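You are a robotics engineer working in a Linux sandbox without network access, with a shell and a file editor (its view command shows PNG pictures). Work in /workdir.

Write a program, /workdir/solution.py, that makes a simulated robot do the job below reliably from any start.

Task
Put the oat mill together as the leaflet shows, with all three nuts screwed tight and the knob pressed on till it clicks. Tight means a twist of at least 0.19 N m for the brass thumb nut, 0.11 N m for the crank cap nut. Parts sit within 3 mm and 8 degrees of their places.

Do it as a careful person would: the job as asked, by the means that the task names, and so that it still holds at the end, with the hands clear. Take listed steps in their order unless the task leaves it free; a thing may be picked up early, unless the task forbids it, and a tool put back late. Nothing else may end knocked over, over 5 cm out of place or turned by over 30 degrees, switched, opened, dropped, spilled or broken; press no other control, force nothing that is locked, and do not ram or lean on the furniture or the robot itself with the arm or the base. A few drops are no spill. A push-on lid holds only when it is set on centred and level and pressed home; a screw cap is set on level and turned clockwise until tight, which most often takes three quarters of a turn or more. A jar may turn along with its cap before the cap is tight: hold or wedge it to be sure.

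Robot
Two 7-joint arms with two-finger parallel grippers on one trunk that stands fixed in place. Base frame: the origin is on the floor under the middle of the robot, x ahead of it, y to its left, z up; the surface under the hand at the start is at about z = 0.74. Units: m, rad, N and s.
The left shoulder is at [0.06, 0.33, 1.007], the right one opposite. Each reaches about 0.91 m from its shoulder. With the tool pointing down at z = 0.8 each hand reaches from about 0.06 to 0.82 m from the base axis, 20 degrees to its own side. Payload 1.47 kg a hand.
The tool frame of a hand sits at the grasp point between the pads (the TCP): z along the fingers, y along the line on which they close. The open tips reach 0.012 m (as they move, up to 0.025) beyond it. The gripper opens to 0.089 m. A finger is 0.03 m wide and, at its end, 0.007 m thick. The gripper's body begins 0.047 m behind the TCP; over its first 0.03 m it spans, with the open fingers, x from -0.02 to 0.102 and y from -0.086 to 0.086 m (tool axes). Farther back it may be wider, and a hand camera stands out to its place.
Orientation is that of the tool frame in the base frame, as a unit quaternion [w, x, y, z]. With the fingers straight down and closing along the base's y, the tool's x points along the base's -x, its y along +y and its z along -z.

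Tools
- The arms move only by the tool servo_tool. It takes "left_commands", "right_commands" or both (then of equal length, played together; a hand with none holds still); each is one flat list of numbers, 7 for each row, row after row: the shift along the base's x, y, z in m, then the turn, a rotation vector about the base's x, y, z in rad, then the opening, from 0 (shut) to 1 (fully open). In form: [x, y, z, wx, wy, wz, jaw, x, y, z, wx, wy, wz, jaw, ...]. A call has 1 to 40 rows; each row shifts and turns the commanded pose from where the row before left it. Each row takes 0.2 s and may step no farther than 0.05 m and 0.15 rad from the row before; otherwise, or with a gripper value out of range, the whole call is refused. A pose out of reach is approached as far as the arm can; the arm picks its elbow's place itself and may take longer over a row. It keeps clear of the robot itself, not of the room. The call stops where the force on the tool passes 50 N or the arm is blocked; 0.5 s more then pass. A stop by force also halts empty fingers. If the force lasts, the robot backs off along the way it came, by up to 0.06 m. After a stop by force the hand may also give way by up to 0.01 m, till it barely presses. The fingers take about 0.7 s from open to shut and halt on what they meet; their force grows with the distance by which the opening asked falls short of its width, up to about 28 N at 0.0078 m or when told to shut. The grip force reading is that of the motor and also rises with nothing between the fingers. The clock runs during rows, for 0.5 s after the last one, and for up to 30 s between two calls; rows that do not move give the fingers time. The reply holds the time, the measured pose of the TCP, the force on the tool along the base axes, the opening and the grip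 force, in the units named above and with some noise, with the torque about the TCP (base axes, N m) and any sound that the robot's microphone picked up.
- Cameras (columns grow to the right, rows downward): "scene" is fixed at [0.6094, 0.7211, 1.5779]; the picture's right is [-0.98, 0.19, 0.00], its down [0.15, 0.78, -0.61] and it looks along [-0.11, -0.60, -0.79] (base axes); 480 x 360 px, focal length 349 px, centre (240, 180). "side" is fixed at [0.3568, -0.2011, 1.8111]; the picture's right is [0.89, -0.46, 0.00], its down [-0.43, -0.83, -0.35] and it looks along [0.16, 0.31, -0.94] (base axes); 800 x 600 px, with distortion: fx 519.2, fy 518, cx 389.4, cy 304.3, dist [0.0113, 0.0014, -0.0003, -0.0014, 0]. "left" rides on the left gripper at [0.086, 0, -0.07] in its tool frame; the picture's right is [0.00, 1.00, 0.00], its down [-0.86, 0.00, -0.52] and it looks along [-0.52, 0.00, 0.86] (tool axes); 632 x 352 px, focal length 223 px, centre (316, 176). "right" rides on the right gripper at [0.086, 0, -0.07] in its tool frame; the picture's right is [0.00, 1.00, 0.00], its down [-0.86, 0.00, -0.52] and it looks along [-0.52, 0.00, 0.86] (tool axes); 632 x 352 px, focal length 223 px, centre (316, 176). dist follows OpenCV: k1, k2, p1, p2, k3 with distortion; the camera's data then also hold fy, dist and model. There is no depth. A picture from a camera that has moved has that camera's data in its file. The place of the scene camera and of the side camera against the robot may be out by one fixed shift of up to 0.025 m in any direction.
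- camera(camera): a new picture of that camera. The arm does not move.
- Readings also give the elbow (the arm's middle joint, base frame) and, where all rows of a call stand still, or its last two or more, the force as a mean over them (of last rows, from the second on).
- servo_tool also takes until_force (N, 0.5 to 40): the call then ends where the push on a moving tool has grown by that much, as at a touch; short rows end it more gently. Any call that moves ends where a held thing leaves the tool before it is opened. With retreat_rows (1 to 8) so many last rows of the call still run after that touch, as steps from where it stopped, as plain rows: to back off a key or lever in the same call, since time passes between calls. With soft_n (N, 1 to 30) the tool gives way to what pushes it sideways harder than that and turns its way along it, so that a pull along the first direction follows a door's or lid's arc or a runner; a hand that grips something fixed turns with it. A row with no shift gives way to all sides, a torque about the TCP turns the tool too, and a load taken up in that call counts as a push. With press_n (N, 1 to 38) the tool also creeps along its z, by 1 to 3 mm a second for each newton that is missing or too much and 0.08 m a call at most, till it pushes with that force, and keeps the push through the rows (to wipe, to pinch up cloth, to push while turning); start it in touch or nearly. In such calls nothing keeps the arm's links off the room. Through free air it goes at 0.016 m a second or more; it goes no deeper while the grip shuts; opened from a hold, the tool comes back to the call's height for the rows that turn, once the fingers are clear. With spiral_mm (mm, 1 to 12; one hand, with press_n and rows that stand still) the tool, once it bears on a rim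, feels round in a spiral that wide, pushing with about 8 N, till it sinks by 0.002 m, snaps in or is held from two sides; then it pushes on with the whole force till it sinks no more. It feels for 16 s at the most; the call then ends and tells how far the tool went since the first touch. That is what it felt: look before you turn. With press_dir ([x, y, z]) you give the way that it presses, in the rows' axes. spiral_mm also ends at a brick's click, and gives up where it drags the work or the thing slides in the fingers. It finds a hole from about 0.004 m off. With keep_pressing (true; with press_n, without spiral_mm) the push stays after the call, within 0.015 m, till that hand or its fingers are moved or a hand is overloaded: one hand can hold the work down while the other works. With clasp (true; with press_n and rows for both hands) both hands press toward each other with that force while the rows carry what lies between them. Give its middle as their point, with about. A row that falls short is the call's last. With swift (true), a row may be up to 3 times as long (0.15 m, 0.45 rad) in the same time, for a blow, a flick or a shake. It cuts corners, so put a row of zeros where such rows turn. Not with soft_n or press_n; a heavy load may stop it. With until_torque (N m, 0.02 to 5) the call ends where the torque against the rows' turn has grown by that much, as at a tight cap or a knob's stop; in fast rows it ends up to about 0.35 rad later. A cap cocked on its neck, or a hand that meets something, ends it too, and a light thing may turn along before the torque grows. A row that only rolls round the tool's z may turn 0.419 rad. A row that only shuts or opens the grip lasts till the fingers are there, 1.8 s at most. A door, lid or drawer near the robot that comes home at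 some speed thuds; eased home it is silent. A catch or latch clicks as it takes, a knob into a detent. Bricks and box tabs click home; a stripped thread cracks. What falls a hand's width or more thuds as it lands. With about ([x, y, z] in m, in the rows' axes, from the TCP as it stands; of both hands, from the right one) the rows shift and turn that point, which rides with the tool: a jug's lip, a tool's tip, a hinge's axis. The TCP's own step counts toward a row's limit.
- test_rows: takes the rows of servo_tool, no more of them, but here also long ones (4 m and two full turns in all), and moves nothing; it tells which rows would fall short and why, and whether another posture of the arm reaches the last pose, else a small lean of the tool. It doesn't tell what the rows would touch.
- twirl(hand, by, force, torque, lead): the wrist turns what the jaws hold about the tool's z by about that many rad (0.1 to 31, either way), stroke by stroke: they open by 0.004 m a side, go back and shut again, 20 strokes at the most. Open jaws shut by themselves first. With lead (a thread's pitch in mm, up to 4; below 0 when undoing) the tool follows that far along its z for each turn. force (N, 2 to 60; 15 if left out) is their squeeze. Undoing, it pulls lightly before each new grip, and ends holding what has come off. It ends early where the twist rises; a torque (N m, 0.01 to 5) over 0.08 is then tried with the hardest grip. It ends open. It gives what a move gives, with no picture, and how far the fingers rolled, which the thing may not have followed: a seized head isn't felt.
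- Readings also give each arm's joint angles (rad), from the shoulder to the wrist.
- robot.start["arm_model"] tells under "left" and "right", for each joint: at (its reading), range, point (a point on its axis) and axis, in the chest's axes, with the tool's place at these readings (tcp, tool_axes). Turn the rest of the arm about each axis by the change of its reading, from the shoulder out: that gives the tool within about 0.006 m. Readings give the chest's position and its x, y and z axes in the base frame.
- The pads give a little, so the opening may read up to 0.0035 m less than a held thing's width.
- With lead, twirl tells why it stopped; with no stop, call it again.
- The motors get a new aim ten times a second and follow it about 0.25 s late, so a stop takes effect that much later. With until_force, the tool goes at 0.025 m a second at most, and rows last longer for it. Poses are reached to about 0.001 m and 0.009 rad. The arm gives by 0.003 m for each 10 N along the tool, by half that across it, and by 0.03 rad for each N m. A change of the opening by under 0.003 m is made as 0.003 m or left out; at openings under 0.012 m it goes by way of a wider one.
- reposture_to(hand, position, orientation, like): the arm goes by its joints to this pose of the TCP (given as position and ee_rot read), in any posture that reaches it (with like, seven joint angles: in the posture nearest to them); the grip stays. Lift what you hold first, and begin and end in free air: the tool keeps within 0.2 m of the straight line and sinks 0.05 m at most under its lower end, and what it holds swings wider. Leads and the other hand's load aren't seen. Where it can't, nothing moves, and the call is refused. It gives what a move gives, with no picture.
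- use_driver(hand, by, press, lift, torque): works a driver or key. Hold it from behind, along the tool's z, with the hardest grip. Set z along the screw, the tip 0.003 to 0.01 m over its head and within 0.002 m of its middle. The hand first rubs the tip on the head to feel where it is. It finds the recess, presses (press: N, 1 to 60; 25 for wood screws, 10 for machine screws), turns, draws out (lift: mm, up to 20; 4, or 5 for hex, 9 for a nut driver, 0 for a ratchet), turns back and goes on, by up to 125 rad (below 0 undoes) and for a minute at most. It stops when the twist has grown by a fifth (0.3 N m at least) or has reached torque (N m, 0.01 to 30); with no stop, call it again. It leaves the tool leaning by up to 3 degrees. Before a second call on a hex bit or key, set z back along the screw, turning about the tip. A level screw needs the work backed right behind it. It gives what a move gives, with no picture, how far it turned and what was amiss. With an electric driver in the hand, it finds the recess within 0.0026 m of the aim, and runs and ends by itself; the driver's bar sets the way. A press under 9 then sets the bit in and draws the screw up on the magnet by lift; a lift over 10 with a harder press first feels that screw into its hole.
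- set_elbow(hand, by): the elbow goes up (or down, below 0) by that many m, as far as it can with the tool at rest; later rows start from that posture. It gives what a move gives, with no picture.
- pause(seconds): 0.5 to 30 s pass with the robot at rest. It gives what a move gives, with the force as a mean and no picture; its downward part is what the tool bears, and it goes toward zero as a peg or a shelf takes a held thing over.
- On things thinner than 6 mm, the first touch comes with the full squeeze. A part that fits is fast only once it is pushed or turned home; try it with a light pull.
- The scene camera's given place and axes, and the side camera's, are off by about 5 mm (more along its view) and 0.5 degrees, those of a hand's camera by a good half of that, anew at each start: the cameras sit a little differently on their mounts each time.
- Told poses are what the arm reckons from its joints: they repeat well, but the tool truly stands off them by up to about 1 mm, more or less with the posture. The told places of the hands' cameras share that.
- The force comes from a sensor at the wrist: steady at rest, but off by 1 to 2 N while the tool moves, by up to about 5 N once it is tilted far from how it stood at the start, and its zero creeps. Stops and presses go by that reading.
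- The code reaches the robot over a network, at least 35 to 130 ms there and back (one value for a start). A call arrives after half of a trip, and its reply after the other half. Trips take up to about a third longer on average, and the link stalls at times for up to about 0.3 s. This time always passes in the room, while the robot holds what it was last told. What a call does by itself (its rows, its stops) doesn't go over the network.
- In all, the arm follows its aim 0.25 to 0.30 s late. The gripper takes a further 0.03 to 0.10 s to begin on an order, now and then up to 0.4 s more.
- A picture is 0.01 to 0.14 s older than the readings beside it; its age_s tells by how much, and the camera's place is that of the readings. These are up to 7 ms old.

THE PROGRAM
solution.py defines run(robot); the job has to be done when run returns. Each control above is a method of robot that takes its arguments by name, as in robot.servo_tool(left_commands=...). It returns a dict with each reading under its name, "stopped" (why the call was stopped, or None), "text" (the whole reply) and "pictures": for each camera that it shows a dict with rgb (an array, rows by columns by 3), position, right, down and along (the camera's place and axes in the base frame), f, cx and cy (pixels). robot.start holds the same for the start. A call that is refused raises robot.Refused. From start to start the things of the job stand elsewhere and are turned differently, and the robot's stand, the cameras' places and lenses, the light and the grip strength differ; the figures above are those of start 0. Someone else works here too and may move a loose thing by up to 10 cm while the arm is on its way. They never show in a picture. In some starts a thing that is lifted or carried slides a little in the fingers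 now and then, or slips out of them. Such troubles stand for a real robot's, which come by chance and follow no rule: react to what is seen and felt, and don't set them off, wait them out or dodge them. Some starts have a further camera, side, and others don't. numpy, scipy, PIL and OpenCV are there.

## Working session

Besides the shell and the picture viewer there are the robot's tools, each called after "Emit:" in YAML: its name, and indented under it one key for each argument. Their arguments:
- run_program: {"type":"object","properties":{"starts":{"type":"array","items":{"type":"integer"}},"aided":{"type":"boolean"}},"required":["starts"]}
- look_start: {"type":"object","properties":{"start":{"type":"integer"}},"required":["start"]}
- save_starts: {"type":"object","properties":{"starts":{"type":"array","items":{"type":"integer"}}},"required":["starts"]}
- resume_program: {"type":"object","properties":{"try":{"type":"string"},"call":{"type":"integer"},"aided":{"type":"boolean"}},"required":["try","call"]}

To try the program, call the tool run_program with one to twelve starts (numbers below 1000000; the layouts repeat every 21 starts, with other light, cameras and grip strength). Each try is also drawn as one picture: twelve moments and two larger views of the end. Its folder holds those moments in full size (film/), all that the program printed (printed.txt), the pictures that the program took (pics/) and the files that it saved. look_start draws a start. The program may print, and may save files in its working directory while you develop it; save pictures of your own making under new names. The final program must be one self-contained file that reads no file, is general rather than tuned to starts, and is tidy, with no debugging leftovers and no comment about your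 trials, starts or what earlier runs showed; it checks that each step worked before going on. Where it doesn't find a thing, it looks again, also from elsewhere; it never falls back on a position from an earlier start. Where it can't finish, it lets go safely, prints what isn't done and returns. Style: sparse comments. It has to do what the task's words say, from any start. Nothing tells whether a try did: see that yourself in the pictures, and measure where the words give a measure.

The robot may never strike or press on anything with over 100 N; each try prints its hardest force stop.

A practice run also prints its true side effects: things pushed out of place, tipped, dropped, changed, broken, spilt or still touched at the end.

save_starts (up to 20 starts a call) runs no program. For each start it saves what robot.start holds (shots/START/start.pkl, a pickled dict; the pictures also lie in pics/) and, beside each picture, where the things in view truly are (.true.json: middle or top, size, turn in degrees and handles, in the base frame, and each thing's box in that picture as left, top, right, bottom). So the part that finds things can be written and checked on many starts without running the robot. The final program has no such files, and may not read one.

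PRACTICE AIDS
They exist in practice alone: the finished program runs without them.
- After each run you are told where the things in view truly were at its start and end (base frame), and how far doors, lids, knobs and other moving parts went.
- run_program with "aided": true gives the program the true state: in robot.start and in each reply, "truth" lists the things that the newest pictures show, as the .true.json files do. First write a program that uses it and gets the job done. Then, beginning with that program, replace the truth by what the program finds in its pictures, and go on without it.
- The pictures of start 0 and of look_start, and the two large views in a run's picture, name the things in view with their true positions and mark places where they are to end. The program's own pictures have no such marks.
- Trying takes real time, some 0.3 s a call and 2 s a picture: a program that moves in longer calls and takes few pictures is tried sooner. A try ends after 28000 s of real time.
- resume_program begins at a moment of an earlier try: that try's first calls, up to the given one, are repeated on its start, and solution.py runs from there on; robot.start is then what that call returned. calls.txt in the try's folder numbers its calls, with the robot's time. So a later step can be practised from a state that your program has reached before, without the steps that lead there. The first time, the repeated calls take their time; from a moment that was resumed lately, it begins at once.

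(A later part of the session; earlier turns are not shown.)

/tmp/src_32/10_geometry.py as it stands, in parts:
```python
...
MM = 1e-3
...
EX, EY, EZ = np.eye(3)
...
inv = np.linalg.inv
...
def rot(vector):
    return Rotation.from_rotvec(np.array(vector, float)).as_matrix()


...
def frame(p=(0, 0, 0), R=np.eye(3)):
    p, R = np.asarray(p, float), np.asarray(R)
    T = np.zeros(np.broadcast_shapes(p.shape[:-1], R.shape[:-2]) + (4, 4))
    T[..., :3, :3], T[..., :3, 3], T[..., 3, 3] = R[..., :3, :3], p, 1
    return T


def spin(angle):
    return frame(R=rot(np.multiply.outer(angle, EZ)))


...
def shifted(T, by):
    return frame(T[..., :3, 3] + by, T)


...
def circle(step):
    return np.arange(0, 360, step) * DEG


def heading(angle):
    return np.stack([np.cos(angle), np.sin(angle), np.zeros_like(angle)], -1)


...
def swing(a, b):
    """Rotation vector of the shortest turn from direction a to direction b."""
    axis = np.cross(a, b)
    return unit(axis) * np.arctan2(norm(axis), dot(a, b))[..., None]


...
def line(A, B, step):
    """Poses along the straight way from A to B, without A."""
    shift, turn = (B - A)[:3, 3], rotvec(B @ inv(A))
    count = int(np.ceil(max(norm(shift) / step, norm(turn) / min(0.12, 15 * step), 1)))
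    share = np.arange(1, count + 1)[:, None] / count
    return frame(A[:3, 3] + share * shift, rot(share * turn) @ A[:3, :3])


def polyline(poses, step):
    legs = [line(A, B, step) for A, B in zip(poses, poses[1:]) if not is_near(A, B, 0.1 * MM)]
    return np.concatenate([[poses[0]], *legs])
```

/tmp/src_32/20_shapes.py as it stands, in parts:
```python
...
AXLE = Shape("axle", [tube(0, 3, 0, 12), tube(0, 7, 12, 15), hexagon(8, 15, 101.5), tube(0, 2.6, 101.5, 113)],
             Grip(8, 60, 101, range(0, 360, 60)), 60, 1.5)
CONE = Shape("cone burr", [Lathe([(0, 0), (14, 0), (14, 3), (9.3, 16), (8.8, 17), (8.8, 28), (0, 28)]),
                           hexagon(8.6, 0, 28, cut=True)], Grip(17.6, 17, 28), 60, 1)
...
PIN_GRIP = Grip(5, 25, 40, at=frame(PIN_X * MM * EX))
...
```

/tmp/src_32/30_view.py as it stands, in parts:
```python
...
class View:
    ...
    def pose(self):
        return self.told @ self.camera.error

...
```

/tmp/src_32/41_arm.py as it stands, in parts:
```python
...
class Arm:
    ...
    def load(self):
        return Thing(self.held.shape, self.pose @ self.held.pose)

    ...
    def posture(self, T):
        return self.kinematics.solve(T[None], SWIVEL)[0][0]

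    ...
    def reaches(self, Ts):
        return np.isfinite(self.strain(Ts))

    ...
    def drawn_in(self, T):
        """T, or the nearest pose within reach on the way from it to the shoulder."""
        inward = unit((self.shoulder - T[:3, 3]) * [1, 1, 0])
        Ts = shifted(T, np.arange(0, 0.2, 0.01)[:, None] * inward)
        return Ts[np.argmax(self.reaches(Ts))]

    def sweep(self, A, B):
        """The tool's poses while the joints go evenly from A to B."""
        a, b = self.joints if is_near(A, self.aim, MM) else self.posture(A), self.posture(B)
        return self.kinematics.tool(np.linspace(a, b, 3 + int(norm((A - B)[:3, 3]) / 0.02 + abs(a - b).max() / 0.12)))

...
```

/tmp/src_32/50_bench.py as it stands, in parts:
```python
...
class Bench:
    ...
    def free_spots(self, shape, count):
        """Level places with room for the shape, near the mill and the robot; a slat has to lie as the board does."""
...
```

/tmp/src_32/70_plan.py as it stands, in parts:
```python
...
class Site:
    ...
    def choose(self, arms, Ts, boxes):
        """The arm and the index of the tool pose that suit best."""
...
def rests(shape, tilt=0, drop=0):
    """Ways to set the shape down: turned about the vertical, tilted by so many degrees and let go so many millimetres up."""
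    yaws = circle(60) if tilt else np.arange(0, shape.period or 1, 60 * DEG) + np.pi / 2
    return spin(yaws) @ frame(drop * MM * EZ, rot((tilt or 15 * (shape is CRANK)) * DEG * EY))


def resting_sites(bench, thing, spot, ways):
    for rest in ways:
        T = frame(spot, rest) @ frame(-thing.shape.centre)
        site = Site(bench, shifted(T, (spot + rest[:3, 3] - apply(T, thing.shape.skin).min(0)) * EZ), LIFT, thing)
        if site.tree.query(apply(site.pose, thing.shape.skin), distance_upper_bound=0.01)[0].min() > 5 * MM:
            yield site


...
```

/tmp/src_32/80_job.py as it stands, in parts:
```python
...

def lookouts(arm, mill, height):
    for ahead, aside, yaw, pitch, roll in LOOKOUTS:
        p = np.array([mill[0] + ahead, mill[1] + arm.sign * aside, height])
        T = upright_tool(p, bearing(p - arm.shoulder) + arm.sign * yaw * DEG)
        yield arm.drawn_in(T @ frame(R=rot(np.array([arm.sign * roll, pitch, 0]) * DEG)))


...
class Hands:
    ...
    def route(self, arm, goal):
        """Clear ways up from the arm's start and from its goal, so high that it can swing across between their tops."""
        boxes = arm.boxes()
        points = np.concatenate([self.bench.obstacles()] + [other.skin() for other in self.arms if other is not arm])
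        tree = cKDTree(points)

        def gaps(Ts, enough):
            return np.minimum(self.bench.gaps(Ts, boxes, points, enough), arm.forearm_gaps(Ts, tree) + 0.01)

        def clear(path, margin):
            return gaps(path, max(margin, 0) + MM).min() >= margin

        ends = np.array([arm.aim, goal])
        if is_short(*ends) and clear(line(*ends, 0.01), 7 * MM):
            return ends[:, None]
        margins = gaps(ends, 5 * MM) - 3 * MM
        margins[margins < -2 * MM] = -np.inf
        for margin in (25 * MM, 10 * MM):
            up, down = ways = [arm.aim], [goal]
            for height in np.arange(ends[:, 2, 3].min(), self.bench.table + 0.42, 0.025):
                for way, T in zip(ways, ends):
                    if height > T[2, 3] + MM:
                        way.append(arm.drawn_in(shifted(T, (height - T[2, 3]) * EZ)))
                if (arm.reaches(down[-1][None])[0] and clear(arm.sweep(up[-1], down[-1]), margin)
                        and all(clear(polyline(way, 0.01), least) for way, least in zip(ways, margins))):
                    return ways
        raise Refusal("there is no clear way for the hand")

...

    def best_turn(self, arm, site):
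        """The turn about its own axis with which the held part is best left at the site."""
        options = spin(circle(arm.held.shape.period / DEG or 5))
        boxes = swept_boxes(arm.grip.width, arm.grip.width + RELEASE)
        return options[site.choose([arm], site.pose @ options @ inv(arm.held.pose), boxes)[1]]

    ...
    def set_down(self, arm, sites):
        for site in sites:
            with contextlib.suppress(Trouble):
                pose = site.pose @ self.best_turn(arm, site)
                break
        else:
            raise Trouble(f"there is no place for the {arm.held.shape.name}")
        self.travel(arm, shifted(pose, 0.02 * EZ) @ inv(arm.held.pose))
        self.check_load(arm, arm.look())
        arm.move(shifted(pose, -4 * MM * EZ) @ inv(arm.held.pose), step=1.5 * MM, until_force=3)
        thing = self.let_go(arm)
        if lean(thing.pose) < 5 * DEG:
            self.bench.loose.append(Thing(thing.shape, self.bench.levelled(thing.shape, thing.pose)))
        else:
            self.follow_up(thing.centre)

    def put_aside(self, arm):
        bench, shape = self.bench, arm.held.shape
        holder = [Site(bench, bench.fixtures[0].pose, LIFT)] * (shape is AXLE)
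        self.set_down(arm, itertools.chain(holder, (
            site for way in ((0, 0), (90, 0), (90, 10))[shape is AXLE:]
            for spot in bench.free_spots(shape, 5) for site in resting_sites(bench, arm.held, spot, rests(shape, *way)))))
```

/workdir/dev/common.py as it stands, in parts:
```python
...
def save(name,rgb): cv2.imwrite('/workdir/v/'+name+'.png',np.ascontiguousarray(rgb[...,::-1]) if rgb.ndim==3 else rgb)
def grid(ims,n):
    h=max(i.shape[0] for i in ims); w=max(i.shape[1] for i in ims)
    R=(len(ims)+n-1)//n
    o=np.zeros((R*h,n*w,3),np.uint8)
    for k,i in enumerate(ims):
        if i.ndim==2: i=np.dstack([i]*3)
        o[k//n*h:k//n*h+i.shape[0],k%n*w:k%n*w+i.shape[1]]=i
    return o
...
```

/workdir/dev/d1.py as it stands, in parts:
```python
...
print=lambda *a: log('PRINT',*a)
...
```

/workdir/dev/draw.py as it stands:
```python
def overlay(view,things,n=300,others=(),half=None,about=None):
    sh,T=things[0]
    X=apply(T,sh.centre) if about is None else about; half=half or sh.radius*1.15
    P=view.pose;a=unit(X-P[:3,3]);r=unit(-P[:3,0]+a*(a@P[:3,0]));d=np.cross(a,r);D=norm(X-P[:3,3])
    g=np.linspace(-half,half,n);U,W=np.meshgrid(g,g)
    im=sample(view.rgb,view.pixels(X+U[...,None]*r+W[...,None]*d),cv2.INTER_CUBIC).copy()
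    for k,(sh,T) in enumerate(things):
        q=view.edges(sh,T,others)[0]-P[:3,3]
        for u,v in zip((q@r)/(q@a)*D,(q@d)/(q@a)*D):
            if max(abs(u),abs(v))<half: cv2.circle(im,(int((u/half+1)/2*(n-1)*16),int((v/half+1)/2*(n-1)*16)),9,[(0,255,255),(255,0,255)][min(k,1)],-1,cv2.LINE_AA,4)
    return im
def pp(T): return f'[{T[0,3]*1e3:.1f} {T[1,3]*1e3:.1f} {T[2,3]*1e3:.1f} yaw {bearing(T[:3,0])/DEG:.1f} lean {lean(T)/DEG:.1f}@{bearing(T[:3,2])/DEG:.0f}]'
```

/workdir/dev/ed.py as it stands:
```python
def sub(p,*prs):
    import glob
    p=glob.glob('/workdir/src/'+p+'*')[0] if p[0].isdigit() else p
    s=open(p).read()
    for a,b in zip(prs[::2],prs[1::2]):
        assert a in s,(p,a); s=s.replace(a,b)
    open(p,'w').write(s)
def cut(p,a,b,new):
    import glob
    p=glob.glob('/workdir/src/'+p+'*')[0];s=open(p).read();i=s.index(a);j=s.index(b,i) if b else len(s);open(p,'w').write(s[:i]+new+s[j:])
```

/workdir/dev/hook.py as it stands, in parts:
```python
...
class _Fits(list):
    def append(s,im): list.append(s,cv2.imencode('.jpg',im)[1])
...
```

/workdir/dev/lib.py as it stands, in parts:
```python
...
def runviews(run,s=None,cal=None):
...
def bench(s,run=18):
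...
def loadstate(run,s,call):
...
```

```bash
cd /workdir/dev && python - <<'E'
from ed import *
sub('80','''        margins = gaps(ends, 5 * MM) - 3 * MM
        margins[margins < -2 * MM] = -np.inf
        for margin in (25 * MM, 10 * MM):
            up, down = ways = [arm.aim], [goal]
            for height in np.arange(ends[:, 2, 3].min(), self.bench.table + 0.42, 0.025):
                for way, T in zip(ways, ends):
                    if height > T[2, 3] + MM:
                        way.append(arm.drawn_in(shifted(T, (height - T[2, 3]) * EZ)))
                if (arm.reaches(down[-1][None])[0] and clear(arm.sweep(up[-1], down[-1]), margin)
                        and all(clear(polyline(way, 0.01), least) for way, least in zip(ways, margins))):
                    return ways
''','''        for margin, slack in ((25 * MM, 2 * MM), (10 * MM, 3 * MM), (10 * MM, 10 * MM)):
            up, down = ways = [arm.aim], [goal]
            for height in np.arange(ends[:, 2, 3].min(), self.bench.table + 0.42, 0.025):
                for way, least in zip(ways, gaps(ends, 5 * MM) - slack):
                    rise = height - way[-1][2, 3]
                    steps = (arm.drawn_in(shifted(way[-1], rise * swerve)) for swerve in SWERVES if rise > MM)
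                    way += itertools.islice((T for T in steps if clear(line(way[-1], T, 0.01), least)), 1)
                if arm.reaches(down[-1][None])[0] and clear(arm.sweep(up[-1], down[-1]), margin):
                    return ways
''','''

def lookouts(arm''','''SWERVES = [EZ, *(EZ + 0.5 * heading(circle(45) + np.pi))]


def lookouts(arm''','''    def best_turn(self, arm, site):''','''    def best_turn(self, arm, site, rise=0.0):''',
'''site.choose([arm], site.pose @ options @ inv(arm.held.pose), boxes)''','''site.choose([arm], shifted(site.pose, rise * EZ) @ options @ inv(arm.held.pose), boxes)''',
'''pose = site.pose @ self.best_turn(arm, site)''','''pose = site.pose @ self.best_turn(arm, site, 3 * MM)''',
'''        self.set_down(arm, itertools.chain(holder, (
            site for way in ((0, 0), (90, 0), (90, 10))[shape is AXLE:]
            for spot in bench.free_spots(shape, 5) for site in resting_sites(bench, arm.held, spot, rests(shape, *way)))))''',
'''        choices = [rests(shape, *way) for way in ((0, 0), (90, 0), (90, 10))[shape is AXLE:1 if shape.long else 3]]
        R = arm.load.pose[:3, :3]
        choices += [spin(circle(60)) @ frame(R=rot(share * swing(R[:, 2], EZ)) @ R) for share in (0.7, 0)]
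        self.set_down(arm, itertools.chain(holder, (site for ways in choices for spot in bench.free_spots(shape, 5)
                                                    for site in resting_sites(bench, arm.held, spot, ways))))''')
E
grep -n "SWERVES" -B2 -A3 ../src/80_job.py | head -12
cat > r1.py <<'E'
from lib import *
J=loadstate(32,64,445);b=J.bench;arm=J.arms[0]
arm.joints=arm.posture(arm.aim)
t=time.time();up,down=J.route(arm,arm.parking);print(time.time()-t,[T[:3,3] for T in up],len(down))
J=loadstate(32,77,747);b=J.bench;arm=J.arms[0];arm.grip=PIN_GRIP;arm.width=.006
def tr(a,T): print('travel',pp(T@a.held.pose));raise SystemExit
J.travel=tr;J.put_aside(arm)
E
python r1.py; cd ..; dev/lg 32 63 305 345 170 | grep -v "^ sunk" | head -45
```

```text
7-            (-0.08, 0.03, -150, -22, 0), (-0.05, 0, -90, 20, 0), (0, 0.02, -30, 0, 0), (-0.03, 0.04, 80, 0, 20),
8-            (-0.08, 0.1, 150, -22, 0), (0, 0.16, 90, 20, 0), (0, 0.3, 150, 0, 0), (0, 0.4, 80, 0, 0), (0, 0.36, -80, 0, 0)]
9:SWERVES = [EZ, *(EZ + 0.5 * heading(circle(45) + np.pi))]
10-
11-
12-def lookouts(arm, mill, height):
--
55-                for way, least in zip(ways, gaps(ends, 5 * MM) - slack):
56-                    rise = height - way[-1][2, 3]
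57:                    steps = (arm.drawn_in(shifted(way[-1], rise * swerve)) for swerve in SWERVES if rise > MM)
58-                    way += itertools.islice((T for T in steps if clear(line(way[-1], T, 0.01), least)), 1)
59-                if arm.reaches(down[-1][None])[0] and clear(arm.sweep(up[-1], down[-1]), margin):
0.0765986442565918 [array([0.8272, 0.247 , 0.8169]), array([0.8147, 0.247 , 0.8419]), array([0.8147, 0.247 , 0.8669]), array([0.8147, 0.247 , 0.8919]), array([0.8147, 0.247 , 0.9169]), array([0.8147, 0.247 , 0.9419])] 1
travel [466.7 124.7 771.4 yaw 150.0 lean 15.0@150]
 #305 462s r servo 3 [0. 0. 0.] -> [ 724.1 -252. 787.3] F [ 0. -0.3 0.2] w16.8
 fit32 fit_load cone burr v[88] [-6.2 -0.3 39.4 yaw 20.3 lean 154.9@-0] moved [-0.1 -0.3 -0.1] [ 0.1 0. -0.2] ag 0.48
 #307 464s r servo 7 [ 0. 0. 30.] -> [ 724.4 -252.2 816.6] F [-0.1 -0.3 -0.2] w16.8
 load [-6.1 -0.2 39.4 yaw 20.5 lean 154.9@-0] v89 ag 0.62/0.67
 #309 467s r servo 8 [-29.8 -3.5 200. ] -> [ 694.6 -256.2 1017.1] F [-0.1 -0.1 0. ] w16.8
 #310 468s r servo 1 [0. 0. 4.7] -> [ 694.5 -256.4 1020.5] F [-0.1 -0.2 -0.4] w16.8
 #311 473s r repos -> [ 587.9 64.4 1020.8] F [ 0.1 -0.6 -0.1] w16.8
 #312 474s r servo 2 [ 0. 0. -25.] -> [587.6 64.4 996.4] F [ 0. -0.5 -0.2] w16.8
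 #314 475s r servo 3 [53.7 3.2 -0. ] -> [641.9 67.3 996.1] F [ 0.3 -0.6 -0.3] w16.8
 load [-6.1 -0.2 39.4 yaw 20.7 lean 154.9@-0] v91 ag 0.50/0.67
 fit33 fit base v[90, 91] [632.6 90.9 748.3 yaw -89.9 lean 0.0@127] moved [ 0.6 0.8 -0.7] [-0. -0. 0.2] ag 0.63
 #316 476s r servo 1 [-8.3 -5.6 17. ] -> [ 633.6 61.7 1014. ] F [-0.1 -0.4 0.2] w16.8
 #317 478s r servo 3 [ 2.7 19. -25. ] -> [636.2 80.3 987. ] F [ 0.3 -0.5 -0.7] w16.0
 #318 479s r servo 3 [0. 0. 0.] -> [635.8 80.6 988.4] F [ 0.2 -0.4 -0.1] w16.0
 load [-6.2 -0.2 39.4 yaw 20.7 lean 154.9@-0] v92 ag 0.03/0.67
 fit34 locate axle v[90, 91, 92] [632.2 91.0 825.0 yaw -150.1 lean 0.5@-139] moved [-0.4 -0.4 -0. ] [ 0.3 -0.4 0. ] ag 0.39
 #320 480s r servo 2 [-0.7 -0.7 0. ] -> [635.7 79.2 988.4] F [ 0.2 -0.5 -0.1] w16.0
 #321 484s r servo 16 [ 0. 0. -20.1] uf4.8} -> [635.4 79.9 968.8] F [ 0. -0.6 -0. ] w16.0 M [ 0.08 -0.01 -0.03]
 #322 486s r servo 15 [ 0. 0. -18.] uf4.8} -> [636.1 79.9 965.5] F [ 0.3 -0.8 0.7] w16.0 M [ 0.07 -0.01 -0.02] row 7 (right hand): touch"}
 load [-6.2 -0.2 39.4 yaw 20.7 lean 154.9@-0] v93 ag 0.02/0.67
 PROBING z178.2 [ 0.7 -0.1 0.1] push [] next [-0.3 0. -0. ]
 #324 487s r servo 2 [-1. 0.1 2. ] uf10} -> [634. 80.5 967.1] F [ 0.2 -0.6 0. ] w16.0 M [ 0.08 0.01 -0.02]
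 #325 489s r servo 6 [ 0. 0. -4.6] uf4.8} -> [634.9 79.9 965.5] F [ 0.6 -0.9 3.5] w16.0 M [ 0.07 -0.03 -0.03]
 PROBING z178.2 [-0.4 0.1 -0. ] push [] next [ 0. 0. 10.5]
 #326 491s r servo 4 [2.3 1. 4.7] uf10} -> [635.8 79.8 966. ] F [ 0.3 -0.6 -0.1] w16.0 M [ 0.08 0.03 -0.02]
 #327 492s r servo 6 [ 0. 0. -3.5] uf4.8} -> [636.1 79.6 964.2] F [ 0.4 -0.9 2.6] w16.0 M [ 0.11 0.01 -0.02]
 PROBING z176.9 [-0.6 -0.9 7.5] push [] next [-0.3 -0.8 17.5]
 #328 493s r servo 3 [2. 1.2 2.2] uf10} -> [635.6 79.4 963.5] F [ 0.4 -0.6 1.7] w16.0 M [ 0.09 0.01 -0.02] {'right hand out of reach, approached as far as the arm can': '
 PROBING z176.2 [-1.2 -1.3 9. ] push [] next [-1.1 -1.4 21. ]
 #329 494s r servo 2 [ 2.2 1.3 -0.7] uf10} -> [635.2 78.7 962.8] F [ 0.4 -0.6 2. ] w16.0 M [ 0.11 0.03 -0.01] {'right hand out of reach, approached as far as the arm can'
 PROBING z175.4 [-1.7 -2.1 9.1] push [] next [-0.8 -2.2 10.5]
 #330 496s r servo 4 [ 1.2 -0. -0.7] uf10} -> [636.4 78.4 962.4] F [ 0. -0.5 1.8] w16.0 M [ 0.09 0.01 -0.01]
 load [-6.2 -0.2 39.4 yaw 20.8 lean 154.9@-0] v94 ag 0.01/0.67
 PROBING z175.1 [ 1.2 -1.5 0. ] push [] next [ 0. 0. -0.]
 #332 497s r servo 4 [-1.2 1.5 -0.3] uf10} -> [635.1 79.8 961.6] F [-0.2 -1.2 1.5] w16.0 M [0.04 0.05 0. ]
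 #333 499s r servo 5 [ 0. 0. -2.2] uf4.8} -> [634.9 79.8 961.4] F [-0.2 -1.1 3. ] w16.0 M [0.06 0.07 0. ]
 PROBING z174.1 [ 1.9 0.3 -11.5] push [] next [ 0.3 0.3 -10.5]
 #334 500s r servo 4 [-1.4 -0.1 1.2] uf10} -> [633.4 79.5 961.4] F [-0.4 -1.3 2.7] w16.0 M [0.01 0.09 0. ]
 #335 502s r servo 5 [ 0. 0. -2.] uf4.8} -> [633.5 79.3 961.3] F [-0.8 -1.7 5. ] w15.7 M [-0.03 0.15 0.01]
 PROBING z174.0 [ 2.4 -0.1 -22. ] push [] next [ 0.8 0. -24.5]
 #336 503s r servo 4 [-2.2 0.1 1.9] uf10} -> [631.1 79.8 961.1] F [-0.3 -0.8 2.2] w15.7 M [0.04 0.1 0.03]
 #337 505s r servo 5 [ 0. 0. -1.7] uf4.8} -> [631.3 80.3 961. ] F [-1. -1.4 3.8] w15.7 M [-0.02 0.16 0.02]
```

```bash
cd /workdir/dev && python - <<'E'
from lib import *
V,C=runviews(32,63)
ims=[cv2.resize(V[k].rgb[130:300,230:400],(400,400),interpolation=cv2.INTER_CUBIC) for k in (88,91,92,94)]
V,C=runviews(32,71)
for v in V[88:102]: print(v.n,v.tag,v.load and v.load[0].shape.name)
ks=[v.n for v in V if v.load and v.load[0].shape is CONE]
print(ks)
ims+=[cv2.resize(V[k].rgb[130:300,230:400],(400,400),interpolation=cv2.INTER_CUBIC) for k in (ks[0],ks[3],ks[4],ks[6])]
save('a',grid(ims,4))
E
cd ..; dev/lg 32 71 325 352 150 | grep -v "^ sunk" | cut -c1-130 | head -45; grep -n "class Tracing" -A32 src/30_view.py; sed -n 197,200p src/20_shapes.py
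```

```text
88  ()
89  ()
90  axle
91  axle
92  axle
93  axle
94  axle
95  ()
96  ()
97  ()
98  cone burr
99  cone burr
100  cone burr
101  cone burr
[98, 99, 100, 101, 102, 103]
 #325 512s r servo 5 [99.5 10.4 -0. ] -> [681.4 39.4 997.3] F [ 0.6 0. -0.4] w18.0
 load [-11.1 -0.1 38.1 yaw 6.3 lean 154.8@-0] v101 ag 0.51/0.63
 fit33 fit base v[100, 101] [630.9 41.0 750.0 yaw -90.0 lean 0.0@-174] moved [ 0.8 -0. 0.6] [ 0. -0. 0.1] ag 0.69
 #327 514s r servo 1 [-8.6 -5.1 17. ] -> [ 672.9 34.8 1013.3] F [ 0.1 -0.1 -0.3] w18.0
 #328 516s r servo 4 [-40.4 -0.1 -25. ] -> [632.1 34.3 989.3] F [ 0.3 0.1 -0.2] w18.0
 #329 517s r servo 3 [0. 0. 0.] -> [632.1 34.4 989.4] F [ 0.2 0.1 -0.2] w18.0
 load [-11.1 -0.1 38.1 yaw 6.0 lean 154.9@-0] v102 ag 0.48/0.63
 fit34 locate axle v[100, 101, 102] [631.3 40.8 825.4 yaw -89.9 lean 0.1@114] moved [-0.3 0.3 0. ] [-0.1 -0. 0. ] ag 0.40
 #331 519s r servo 2 [-0.4 0.4 -0.2] -> [632. 34.4 989.6] F [ 0.1 0.2 -0.4] w18.0
 #332 523s r servo 16 [ 0. 0. -20.] uf4.8} -> [632.2 35.2 970.1] F [ 0.3 -0.1 0.2] w18.0 M [-0.02 0.03 0.02]
 #333 526s r servo 15 [ 0. 0. -18.] uf4.8} -> [632.5 35. 951.8] F [-0. 0.2 -0.2] w18.0 M [-0.02 0.01 0.01]
 #334 530s r servo 16 [ 0. 0. -64.2] uf6.5} -> [632. 34.9 888.2] F [ 0.2 -0.1 -0.5] w18.0 M [0.03 0.03 0.02]
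 #335 532s r servo 13 [ 0. 0. -14.6] uf4.8} -> [632.5 34.9 884.9] F [0.1 0.1 0.8] w18.0 M [-0.03 0.04 0.02] row 6 (right hand): to
 load [-11.1 -0.1 38.1 yaw 5.6 lean 154.9@-0] v103 ag 0.25/0.63
 PROBING z96.7 [0.5 0. 0.4] push [] next [-0.3 0. -7. ]
 #337 534s r servo 3 [-1.5 -0.1 2. ] uf10} -> [630.5 34.6 886.3] F [ 0.2 -0.1 -0.3] w18.0 M [0.04 0. 0. ]
 #338 535s r servo 6 [ 0. 0. -4.4] uf4.8} -> [631.1 34.7 884.9] F [-0. -0.4 3. ] w18.0 M [0. 0.06 0.01]
 PROBING z96.7 [-0.2 0. -7.3] push [] next [-0.3 0. 7. ]
 #339 537s r servo 4 [1.3 0.3 4.4] uf10} -> [632.1 34.8 886.5] F [ 0.2 0. -0.1] w18.0 M [-0.01 0.01 0. ]
 #340 539s r servo 6 [ 0. 0. -4.6] uf4.8} -> [632.5 35.5 885.1] F [ 0.2 -0.2 3.8] w18.0 M [-0.09 0.04 0.03]
 PROBING z96.9 [-0. 0.5 6.7] push [] next [-0.3 -0.6 3.5]
 #341 540s r servo 3 [-0.4 -1.1 4.8] uf10} -> [630.8 33.8 886.8] F [ 0.2 0. -0.4] w18.0 M [0.05 0.01 0.01]
 #342 542s r servo 7 [ 0. 0. -4.9] uf4.8} -> [631.9 34.3 884.9] F [-0.3 -0.1 3.6] w18.0 M [0.03 0.11 0.02]
 PROBING z96.7 [-0.2 -0.5 3.4] push [] next [ 0.3 -0.3 14. ]
 #343 543s r servo 4 [1.8 0.6 4.7] uf10} -> [632.9 35. 887.2] F [-0.2 0.3 -0.2] w18.0 M [-0.03 -0.02 -0.01]
 #344 546s r servo 7 [ 0. 0. -5.3] uf4.8} -> [633.3 34.8 885. ] F [-0.7 -0.5 4.2] w18.0 M [-0.03 0.08 0.02]
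 PROBING z96.8 [ 0. -0.4 13.5] push [] next [-0.8 0.3 0. ]
 #345 547s r servo 4 [-2.2 0.3 5.4] uf10} -> [630.8 35.1 886.8] F [ 0.1 0.1 -0.2] w18.0 M [-0.04 -0.01 0. ]
 #346 549s r servo 7 [ 0. 0. -4.9] uf4.8} -> [631.6 35.2 884.8] F [-0.8 -0.8 4. ] w18.0 M [0. 0.05 0. ]
 PROBING z96.6 [-0.4 0.4 -0.2] push [] next [ 0.3 0. -17.5]
 #347 551s r servo 5 [-1.2 -0.3 4.7] uf10} -> [629.6 34.3 886.5] F [ 0. 0. -0.1] w18.0 M [-0.02 0.01 0. ]
 #348 552s r servo 6 [ 0. 0. -4.6] uf4.8} -> [630.1 34.7 884.8] F [-0.4 -0.2 2.6] w18.0 M [-0.01 0.1 0.02]
 #349 554s r servo 3 [0. 0. 0.] -> [630.5 34.9 884.7] F [0. 0.2 2.7] w27.2
 #350 556s r servo 5 [ 0. 0. 30.] -> [629.9 34.4 912.4] F [-0.1 0.1 -0.1] w27.2
PRINT Trying again: the cone burr does not go in.
STEP 6 cone burr call 350
 #351 557s l servo 3 [0. 0. 0.] -> [ 360.2 370.2 1087.3] F [-0.2 0.3 -0.2] w88.4
 #352 558s r servo 3 [ 0. 0. 75.] -> [629.6 34. 987.1] F [ 0.2 0. -0.8] w27.2
154:class Tracing:
155-    """A shape's edges just as one picture shows them, to tell later whether it has shifted."""
156-
157-    def __init__(self, shape, T, view):
158-        points, at, normals, gain = view.edges(shape, T)
159-        offsets, clear = view.offsets(at, normals, 1.5) if len(at) else np.zeros((2, 0))
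160-        points = points + gain * (offsets / dot(gain, gain))[:, None]
161-        self.centre = shape.centre
162-        self.points = apply(inv(T), points[clear > 0.2])
163-        self.tangents = unit(np.cross(gain, points - view.eye))[clear > 0.2] @ T[:3, :3]
164-        self.at_best = agreement(self, T, [view])
165-
166-    def edges(self, eye):
167-        return self.points, self.tangents
168-
169-
170-def support(shape, T, views, others=()):
171-    """How many of the shape's edges the pictures bear out, and of how many; its outline counts for more than its creases."""
172-    found, count = 0, 20
173-    for view in views:
174-        _, at, normals, _ = view.edges(shape, T, others)
175-        if len(at):
176-            beyond = normals @ cv2.convexHull(np.ascontiguousarray(at, np.float32))[:, 0].T - dot(normals, at)[:, None]
177-            weights = balanced(normals, np.where(np.minimum(beyond.max(1), -beyond.min(1)) < 0.7, 3, 1))
178-            found += weights @ dot(sample(view.grain, at), doubled(normals))
179-            count += weights.sum()
180-    return np.array([found, count])
181-
182-
183-def agreement(shape, T, views, others=()):
184-    return np.divide(*support(shape, T, views, others))
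185-
186-
CONE = Shape("cone burr", [Lathe([(0, 0), (14, 0), (14, 3), (9.3, 16), (8.8, 17), (8.8, 28), (0, 28)]),
                           hexagon(8.6, 0, 28, cut=True)], Grip(17.6, 17, 28), 60, 1)
RING = Shape("ring burr", [block(-27, 27, 3, 0, 6), tube(0, 21.8, 0, 21.8),
                           Lathe([(0, 0), (15.8, 0), (14.7, 21.8), (0, 21.8)], cut=True)], Grip(44, 6, 21), 180)Traceback (most recent call last):
  File "<stdin>", line 8, in <module>
IndexError: list index out of range
```

View /workdir/v/a.png

```text
The path /workdir/v/a.png does not exist. Please provide a valid path.
```

```bash
cd /workdir/dev && python - <<'E'
from lib import *
V,C=runviews(32,63)
ims=[cv2.resize(V[k].rgb[100:240,246:386],(400,400),interpolation=cv2.INTER_CUBIC) for k in (88,91,92,94)]
V,C=runviews(32,71)
ims+=[cv2.resize(V[k].rgb[100:240,246:386],(400,400),interpolation=cv2.INTER_CUBIC) for k in (98,102,103)]
save('a',grid(ims,4))
E
cd ..; dev/lg 32 71 352 420 150 | grep -v "^ sunk\|servo\|repos" | cut -c1-170 | head -30
```

```text
 fit35 find_on_mill cone burr v[104, 105, 106, 107, 108, 109] [632.9 40.5 840.9 yaw 94.9 lean 0.2@-88] moved [ 1.7 -0.6 -1.5] [ 0.3 -0. 2.4] ag 0.46
ON MILL True
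STEP 7 ring burr call 365
PLAN ring burr [732.3 108.1 749.2 yaw 45.4 lean 0.0@-132] cost 6.5 left pitch 5 w 44+16 VIA [501.5 101.7 749.2 yaw 90.0 lean 0.0@0] cpu 129
 fit36 pick ring burr v[110] [732.7 108.5 749.2 yaw 45.6 lean 0.0@27] moved [ 0.3 0.4 -0. ] [-0. 0. 0.2] ag 0.65
 fit37 pick ring burr v[110, 111] [732.9 108.6 749.2 yaw 45.6 lean 0.0@16] moved [ 0.2 0.1 -0. ] [-0. 0. 0.] ag 0.45
 fit38 fit_load ring burr v[112] [-0.4 -0.2 27.6 yaw -20.3 lean 175.0@-0] moved [-0.1 -0.2 -0.1] [ 0. -0. -0.2] ag 0.36
 load [-0.4 -0.2 27.6 yaw -20.3 lean 175.0@-0] v113 ag 0.64/0.70
 load [-0.4 -0.2 27.6 yaw -20.3 lean 175.0@-0] v114 ag 0.66/0.70
PLAN ring burr [501.9 102.1 749.2 yaw 90.1 lean 0.0@-70] cost 5.4 right pitch 60 w 44+16 cpu 133
 fit39 pick ring burr v[115] [500.8 101.7 749.2 yaw 89.4 lean 0.0@-11] moved [-1.1 -0.4 -0. ] [ 0. 0. -0.7] ag 0.53
 fit40 pick ring burr v[115, 116] [501.0 101.6 749.2 yaw 89.3 lean 0.0@-11] moved [ 0.2 -0.1 -0. ] [ 0. 0. -0.] ag 0.49
 fit41 fit_load ring burr v[117] [-23.1 -0.0 28.5 yaw -89.9 lean 120.0@0] moved [ 0.1 -0. 0.3] [-0. 0.1 0. ] ag 0.48
 load [-23.0 -0.0 28.6 yaw -90.0 lean 120.1@0] v118 ag 0.66/0.78
```

View /workdir/v/a.png

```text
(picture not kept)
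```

```bash
cd /workdir && sed -n 1,43p src/15_hand.py; sed -n 60,153p src/30_view.py
```

```text
# The hand, in its tool frame

FULL_OPENING = 0.0887
FINGERTIPS = (0, 1, 4, 5)


def fingertip(width):
    """How far the tips reach beyond the tool's origin; they swing on links as they shut."""
    return np.sqrt(0.055 ** 2 - (0.0355 - (FULL_OPENING - width) / 2) ** 2) - 0.030


def finger_outline(width):
    """Points and tangents along the edges that the fingertips show to the hand's camera."""
    sides = np.array([[[-10, 0, -2.1], [9, 0, -2.1]], [[-14.3, 0, -33], [-14.3, 0, -8]],
                      [[15, 3.5, -2.2], [15, 5.5, -2.2]], [[15, 7.45, -5], [15, 7.45, -16]]])
    sides = sides * MM + [0, width / 2, fingertip(width)]
    first, last = np.r_[sides, sides * [1, -1, 1]].transpose(1, 0, 2)
    return np.concatenate(np.linspace(first, last, 12, axis=1)), np.repeat(unit(last - first), 12, 0)


def hand_boxes(width):
    h, t = width / 2 / MM, fingertip(width) / MM
    finger = np.array([[[-15.5, h, t - 10], [15.5, h + 7, t]],
                       [[-15.5, h, t - 40], [15.5, h + 12, t - 10]],
                       [[-14, h, t - 70], [14, h + 26, t - 40]],
                       [[-8, h, -90], [8, min(h + 53, 87), t - 52]]])
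    body = [[[-22, -54, -60], [22, 54, -47]], [[-26, -54, -77], [26, 54, -60]], [[-32, -54, -100], [32, 54, -77]],
            [[-40, -54, -190], [40, 54, -100]], [[-60, -17, -130], [80, 17, -80]], [[70, -17, -104], [114, 17, -65]],
            [[-55, -55, -290], [55, 55, -190]]]
    return np.concatenate([finger, np.sort(finger * [1, -1, 1], axis=1), body]) * MM


def swept_boxes(shut, opened):
    a, b = hand_boxes(shut), hand_boxes(opened)
    return np.stack([np.minimum(a, b)[:, 0], np.maximum(a, b)[:, 1]], 1)


def box_corners(boxes):
    return np.array([corner for box in boxes for corner in itertools.product(*box.T)])


        return packed(cv2.GaussianBlur(np.float32(self.rgb), (0, 0), 0.7))

    def grain(self):
        """Edge direction at each pixel as a doubled angle, near unit length where the edge is clear."""
        gx, gy = (cv2.Scharr(self.smooth, cv2.CV_32F, *d, scale=0.01 / 32) for d in ((1, 0), (0, 1)))
        xx, yy, xy = dot(gx, gx), dot(gy, gy), dot(gx, gy)
        energy = 0.5 * (xx + yy) + 0.5 * cv2.dilate(xx + yy, np.ones((3, 3))) + 20
        return packed(np.dstack([xx - yy, 2 * xy]) / energy[..., None])

    def soft_grain(self):
        return cv2.GaussianBlur(self.grain, (0, 0), 1.2)

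    def free(self):
        """Mask of the pixels that the fingers leave free."""
        height, width = self.rgb.shape[:2]
        shown = self.shows(self.eye + self.rays(np.mgrid[2:width:4, 2:height:4].T.reshape(-1, 2)))
        return cv2.resize(np.uint8(shown).reshape(len(range(2, height, 4)), -1), (width, height))

    def from_tool(self):
        view = copy.copy(self)
        view.told, view.tool, view.load = self.camera.mount, np.eye(4), ()
        return view

    def pixels(self, points):
        return pixels(self.picture, self.pose, points)

    def rays(self, at):
        centre = self.picture["cx"] - 0.5, self.picture["cy"] - 0.5
        return unit(np.c_[at - centre, np.full(len(at), self.picture["f"])]) @ self.pose[:3, :3].T

    def shows(self, points):
        at = self.pixels(points)
        inside = ((at > 3) & (at < np.array(self.rgb.shape[1::-1]) - 4)).all(1)
        to_tool = inv(self.tool)
        local = apply(to_tool, points)
        near, far = ray_spans(local, unit(apply(to_tool, self.eye) - local), self.hand)
        return inside & ~(far > np.maximum(near, 0)).any(1)

    def edges(self, shape, T, others=()):
        """The shape's edges in this picture: points, pixels, normals, and pixel shift per point shift."""
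        pose = self.pose
        points, tangents = shape.edges(apply(inv(T), pose[:3, 3]))
        points, tangents = apply(T, points), tangents @ T[:3, :3].T
        seen = self.shows(points)
        for other in (*others, *self.load):
            back = inv(other.pose)
            seen &= ~other.shape.hides(apply(back, points), apply(back, pose[:3, 3]))
        across = np.cross(unit(points - pose[:3, 3]), tangents)
        seen &= norm(across) > 0.25
        points, across = points[seen], across[seen]
        normals = across @ pose[:3, :2]
        depth = (points - pose[:3, 3]) @ pose[:3, 2]
        return points, self.pixels(points), unit(normals), across * (self.picture["f"] / depth / norm(normals))[:, None]

    def offsets(self, at, normals, reach):
        """How far along each normal the likeliest edge in the picture lies, and how clear it is."""
        steps = np.arange(-np.ceil(reach) - 1.5, np.ceil(reach) + 1.6, 0.5)
        line = at[:, None] + steps[:, None] * normals[:, None]
        colours = sample(self.smooth, line, cv2.INTER_CUBIC)
        slope = norm(colours[:, 2:] - colours[:, :-2])
        before, here, after = slope[:, :-2], slope[:, 1:-1], slope[:, 2:]
        clear = dot(sample(self.grain, line[:, 2:-2]), doubled(normals)[:, None]).clip(0) * (here >= before) * (here > after)
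        best = np.argmax(clear * here ** 0.3 * np.exp(-(steps[2:-2] / reach) ** 2), axis=1)
        pick = np.arange(len(at)), best
        fine = 0.25 * (after - before)[pick] / np.maximum((2 * here - before - after)[pick], 1e-6)
        return steps[2:-2][best] + fine.clip(-0.25, 0.25), clear[pick] ** 2


def doubled(normals):
    x, y = normals.T
    return np.c_[x * x - y * y, 2 * x * y]


def balanced(normals, weights):
    """Weights for edges such that plain stripes, as of wood or a shadow, bear out nothing."""
    return weights * (1 - doubled(normals) @ np.average(doubled(normals), 0, weights))


class Thing:
    def __init__(self, shape, pose):
        self.shape, self.pose = shape, pose

    @property
    def centre(self):
        return apply(self.pose, self.shape.centre)

    @property
    def skin(self):
        return apply(self.pose, self.shape.skin)
```

```bash
cd /workdir && for f in runs/029_start*/log.txt runs/032_start*/log.txt; do awk -v f=$f '/^STEP 6/{on=1} /^STEP 7/{if(on)print substr(f,6,12), l, s; on=0} on&&/^ *load/{l=$2" "$3" "$4" "$8} on&&/sunk cone/{s=$4}' $f </dev/null; done
```

```text
029_start45/  92.2
029_start46/  91.9
029_start47/  91.3
029_start48/  90.2
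029_start55/  90.6
029_start57/  92.5
029_start58/  90.8
029_start59/  90.8
029_start60/  90.5
029_start62/  90.5
032_start63/ [-6.4 0.2 39.4 155.1@-0] 90.9
032_start64/ [-6.9 -0.0 38.7 155.0@-0] 91.0
032_start65/ [-6.0 -0.0 37.9 155.0@0] 90.8
032_start68/ [-5.9 -0.0 39.1 155.2@-0] 90.4
032_start70/ [-6.3 0.2 40.0 155.3@0] 90.8
032_start71/ [-11.1 -0.1 38.1 154.9@-0] 99.6
032_start72/ [-10.2 -0.2 38.7 155.0@-0] 90.8
032_start73/ [-5.6 0.2 37.7 155.0@-0] 90.9
032_start75/ [-4.9 -0.2 38.5 155.2@0] 90.1
032_start77/ [-6.0 0.1 39.6 155.1@0] 90.8
032_start82/ [-6.6 -0.0 39.2 155.1@0] 89.2
```

```bash
cd /workdir && for f in runs/032_start*/log.txt; do awk -v f=$f '/^STEP/{st=$2" "$3} /^ *(load|SLID)/{split($NF,a,"/"); if(a[1]/a[2]<0.42) printf "%s:%s %s %s | ", substr(f,15,2), st, $(NF-2), $NF}' $f </dev/null; done; echo; grep -n "check_load" -A12 dev/d1.py dev/hook.py </dev/null | head -40; cat dev/t1.py | head -40
```

```text
63:6 cone v92 0.03/0.67 | 63:6 cone v93 0.02/0.67 | 63:6 cone v94 0.01/0.67 | 63:6 cone v95 -0.00/0.67 | 63:6 cone v96 -0.03/0.67 | 65:14 crank v192 0.30/0.75 | 65:14 crank v194 0.24/0.75 | 65:14 crank v195 0.30/0.75 | 70:5 axle v112 0.27/0.68 | 70:7 ring v131 0.17/0.78 | 70:7 ring v132 0.20/0.78 | 71:6 cone v103 0.25/0.63 | 
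dev/d1.py:33:spy(Hands,'check_load',_cl,lambda *a: QUIET.add('fit_load'))
dev/d1.py-34-_off=lambda T,g: np.r_[(T-g.seen)[:2,3]*1e3,rotvec(T@inv(g.seen))[2]/DEG].round(1)
dev/d1.py-35-spy(Groping,'note_catch',lambda r,g,T: setattr(g,'last',T))
dev/d1.py-36-spy(Groping,'next_try',lambda r,g,z: log('  PROBING z%.1f'%(z*1e3-751),_off(g.last,g),'push','[]','next',_off(r,g)))
dev/d1.py-37-_run=run
dev/d1.py-38-def run(robot):
dev/d1.py-39-    try: _run(Spy(robot))
dev/d1.py-40-    except Exception: log(traceback.format_exc())
dev/d1.py-41-    log('END cpu',time.process_time()-T0,'calls',CALLS[0]);dump()
from lib import *
import sys
def episodes(run,s):
    st=sorted(int(os.path.basename(f)[5:-4]) for f in glob.glob(rundir(run,s)+'/state*.pkl'))
    J=loadstate(run,s,st[-1]);V=stateviews(run,s,J);ep=[]
    for v in V:
        if v.load: ep.append(v)
        elif ep:
            if len(ep)>1: yield ep
            ep=[]
    if len(ep)>1: yield ep
def hp(v): return inv(v.picture['tool'])@v.load[0].pose
def one(a):
    run,s=a;out=[]
    for ep in episodes(run,s):
        sh=ep[0].load[0].shape;v0=ep[0].from_tool();T=hp(ep[1]);tr=Tracing(sh,T,v0);line_=[];flag=False
        for v in ep[1:]:
            w=v.from_tool();piv=apply(inv(T),0.017*EZ)
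            T=refine(tr,T,[w],leeway((.3,.05,.1),(.1,.2,.5),upright_axes(T)),(2,1.5,1,1),pivot=piv)
            a0=agreement(tr,T,[w])
            spots=apply(T,sh.centre)+lattice((-.016,-.016),(.016,.022),.8*MM).reshape(-1,3)[:,[0,2,1]]
            turns=rot(np.arange(-8,9)[:,None]*min(1.2*MM/sh.radius,3*DEG)*EY)@T[:3,:3]
            g=sorted(scan(tr,turns,spots,[w]),key=by_rating)[-4:]
            f=[refine(tr,G,[w],leeway((2,.05,2),(.1,3,.5),upright_axes(T)),(2,1.5,1,1),pivot=piv) for _,G in g]
            B=max(f,key=lambda G:agreement(tr,G,[w]));a1=agreement(tr,B,[w])
            if a1>a0+.06:
                flag=True;d=(apply(B,piv)-apply(T,piv))*1e3;dn=unit(-v.picture['tool'][2,:3]*[1,0,1])
                line_.append(f'v{v.n} {a0:.2f}>{a1:.2f} x{d[0]:.1f} z{d[2]:.1f} p{rotvec(B@inv(T))[1]/DEG:.1f} (dn{dn[0]:.1f})');T=B
            else: line_.append(f'{a0:.2f}');flag|=a0<.3
            for k in('smooth','grain','soft_grain'): v.__dict__.pop(k,None)
        if flag: out.append(f'{run}/{s} {sh.name}: '+' | '.join(line_))
    return out
if __name__=='__main__':
    for o in pmap(one,[(29,s) for s in(45,46,47,48,49,50,55,57,58,59,60,62)]+[(28,38)]):
        for l in o: print(l)
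```

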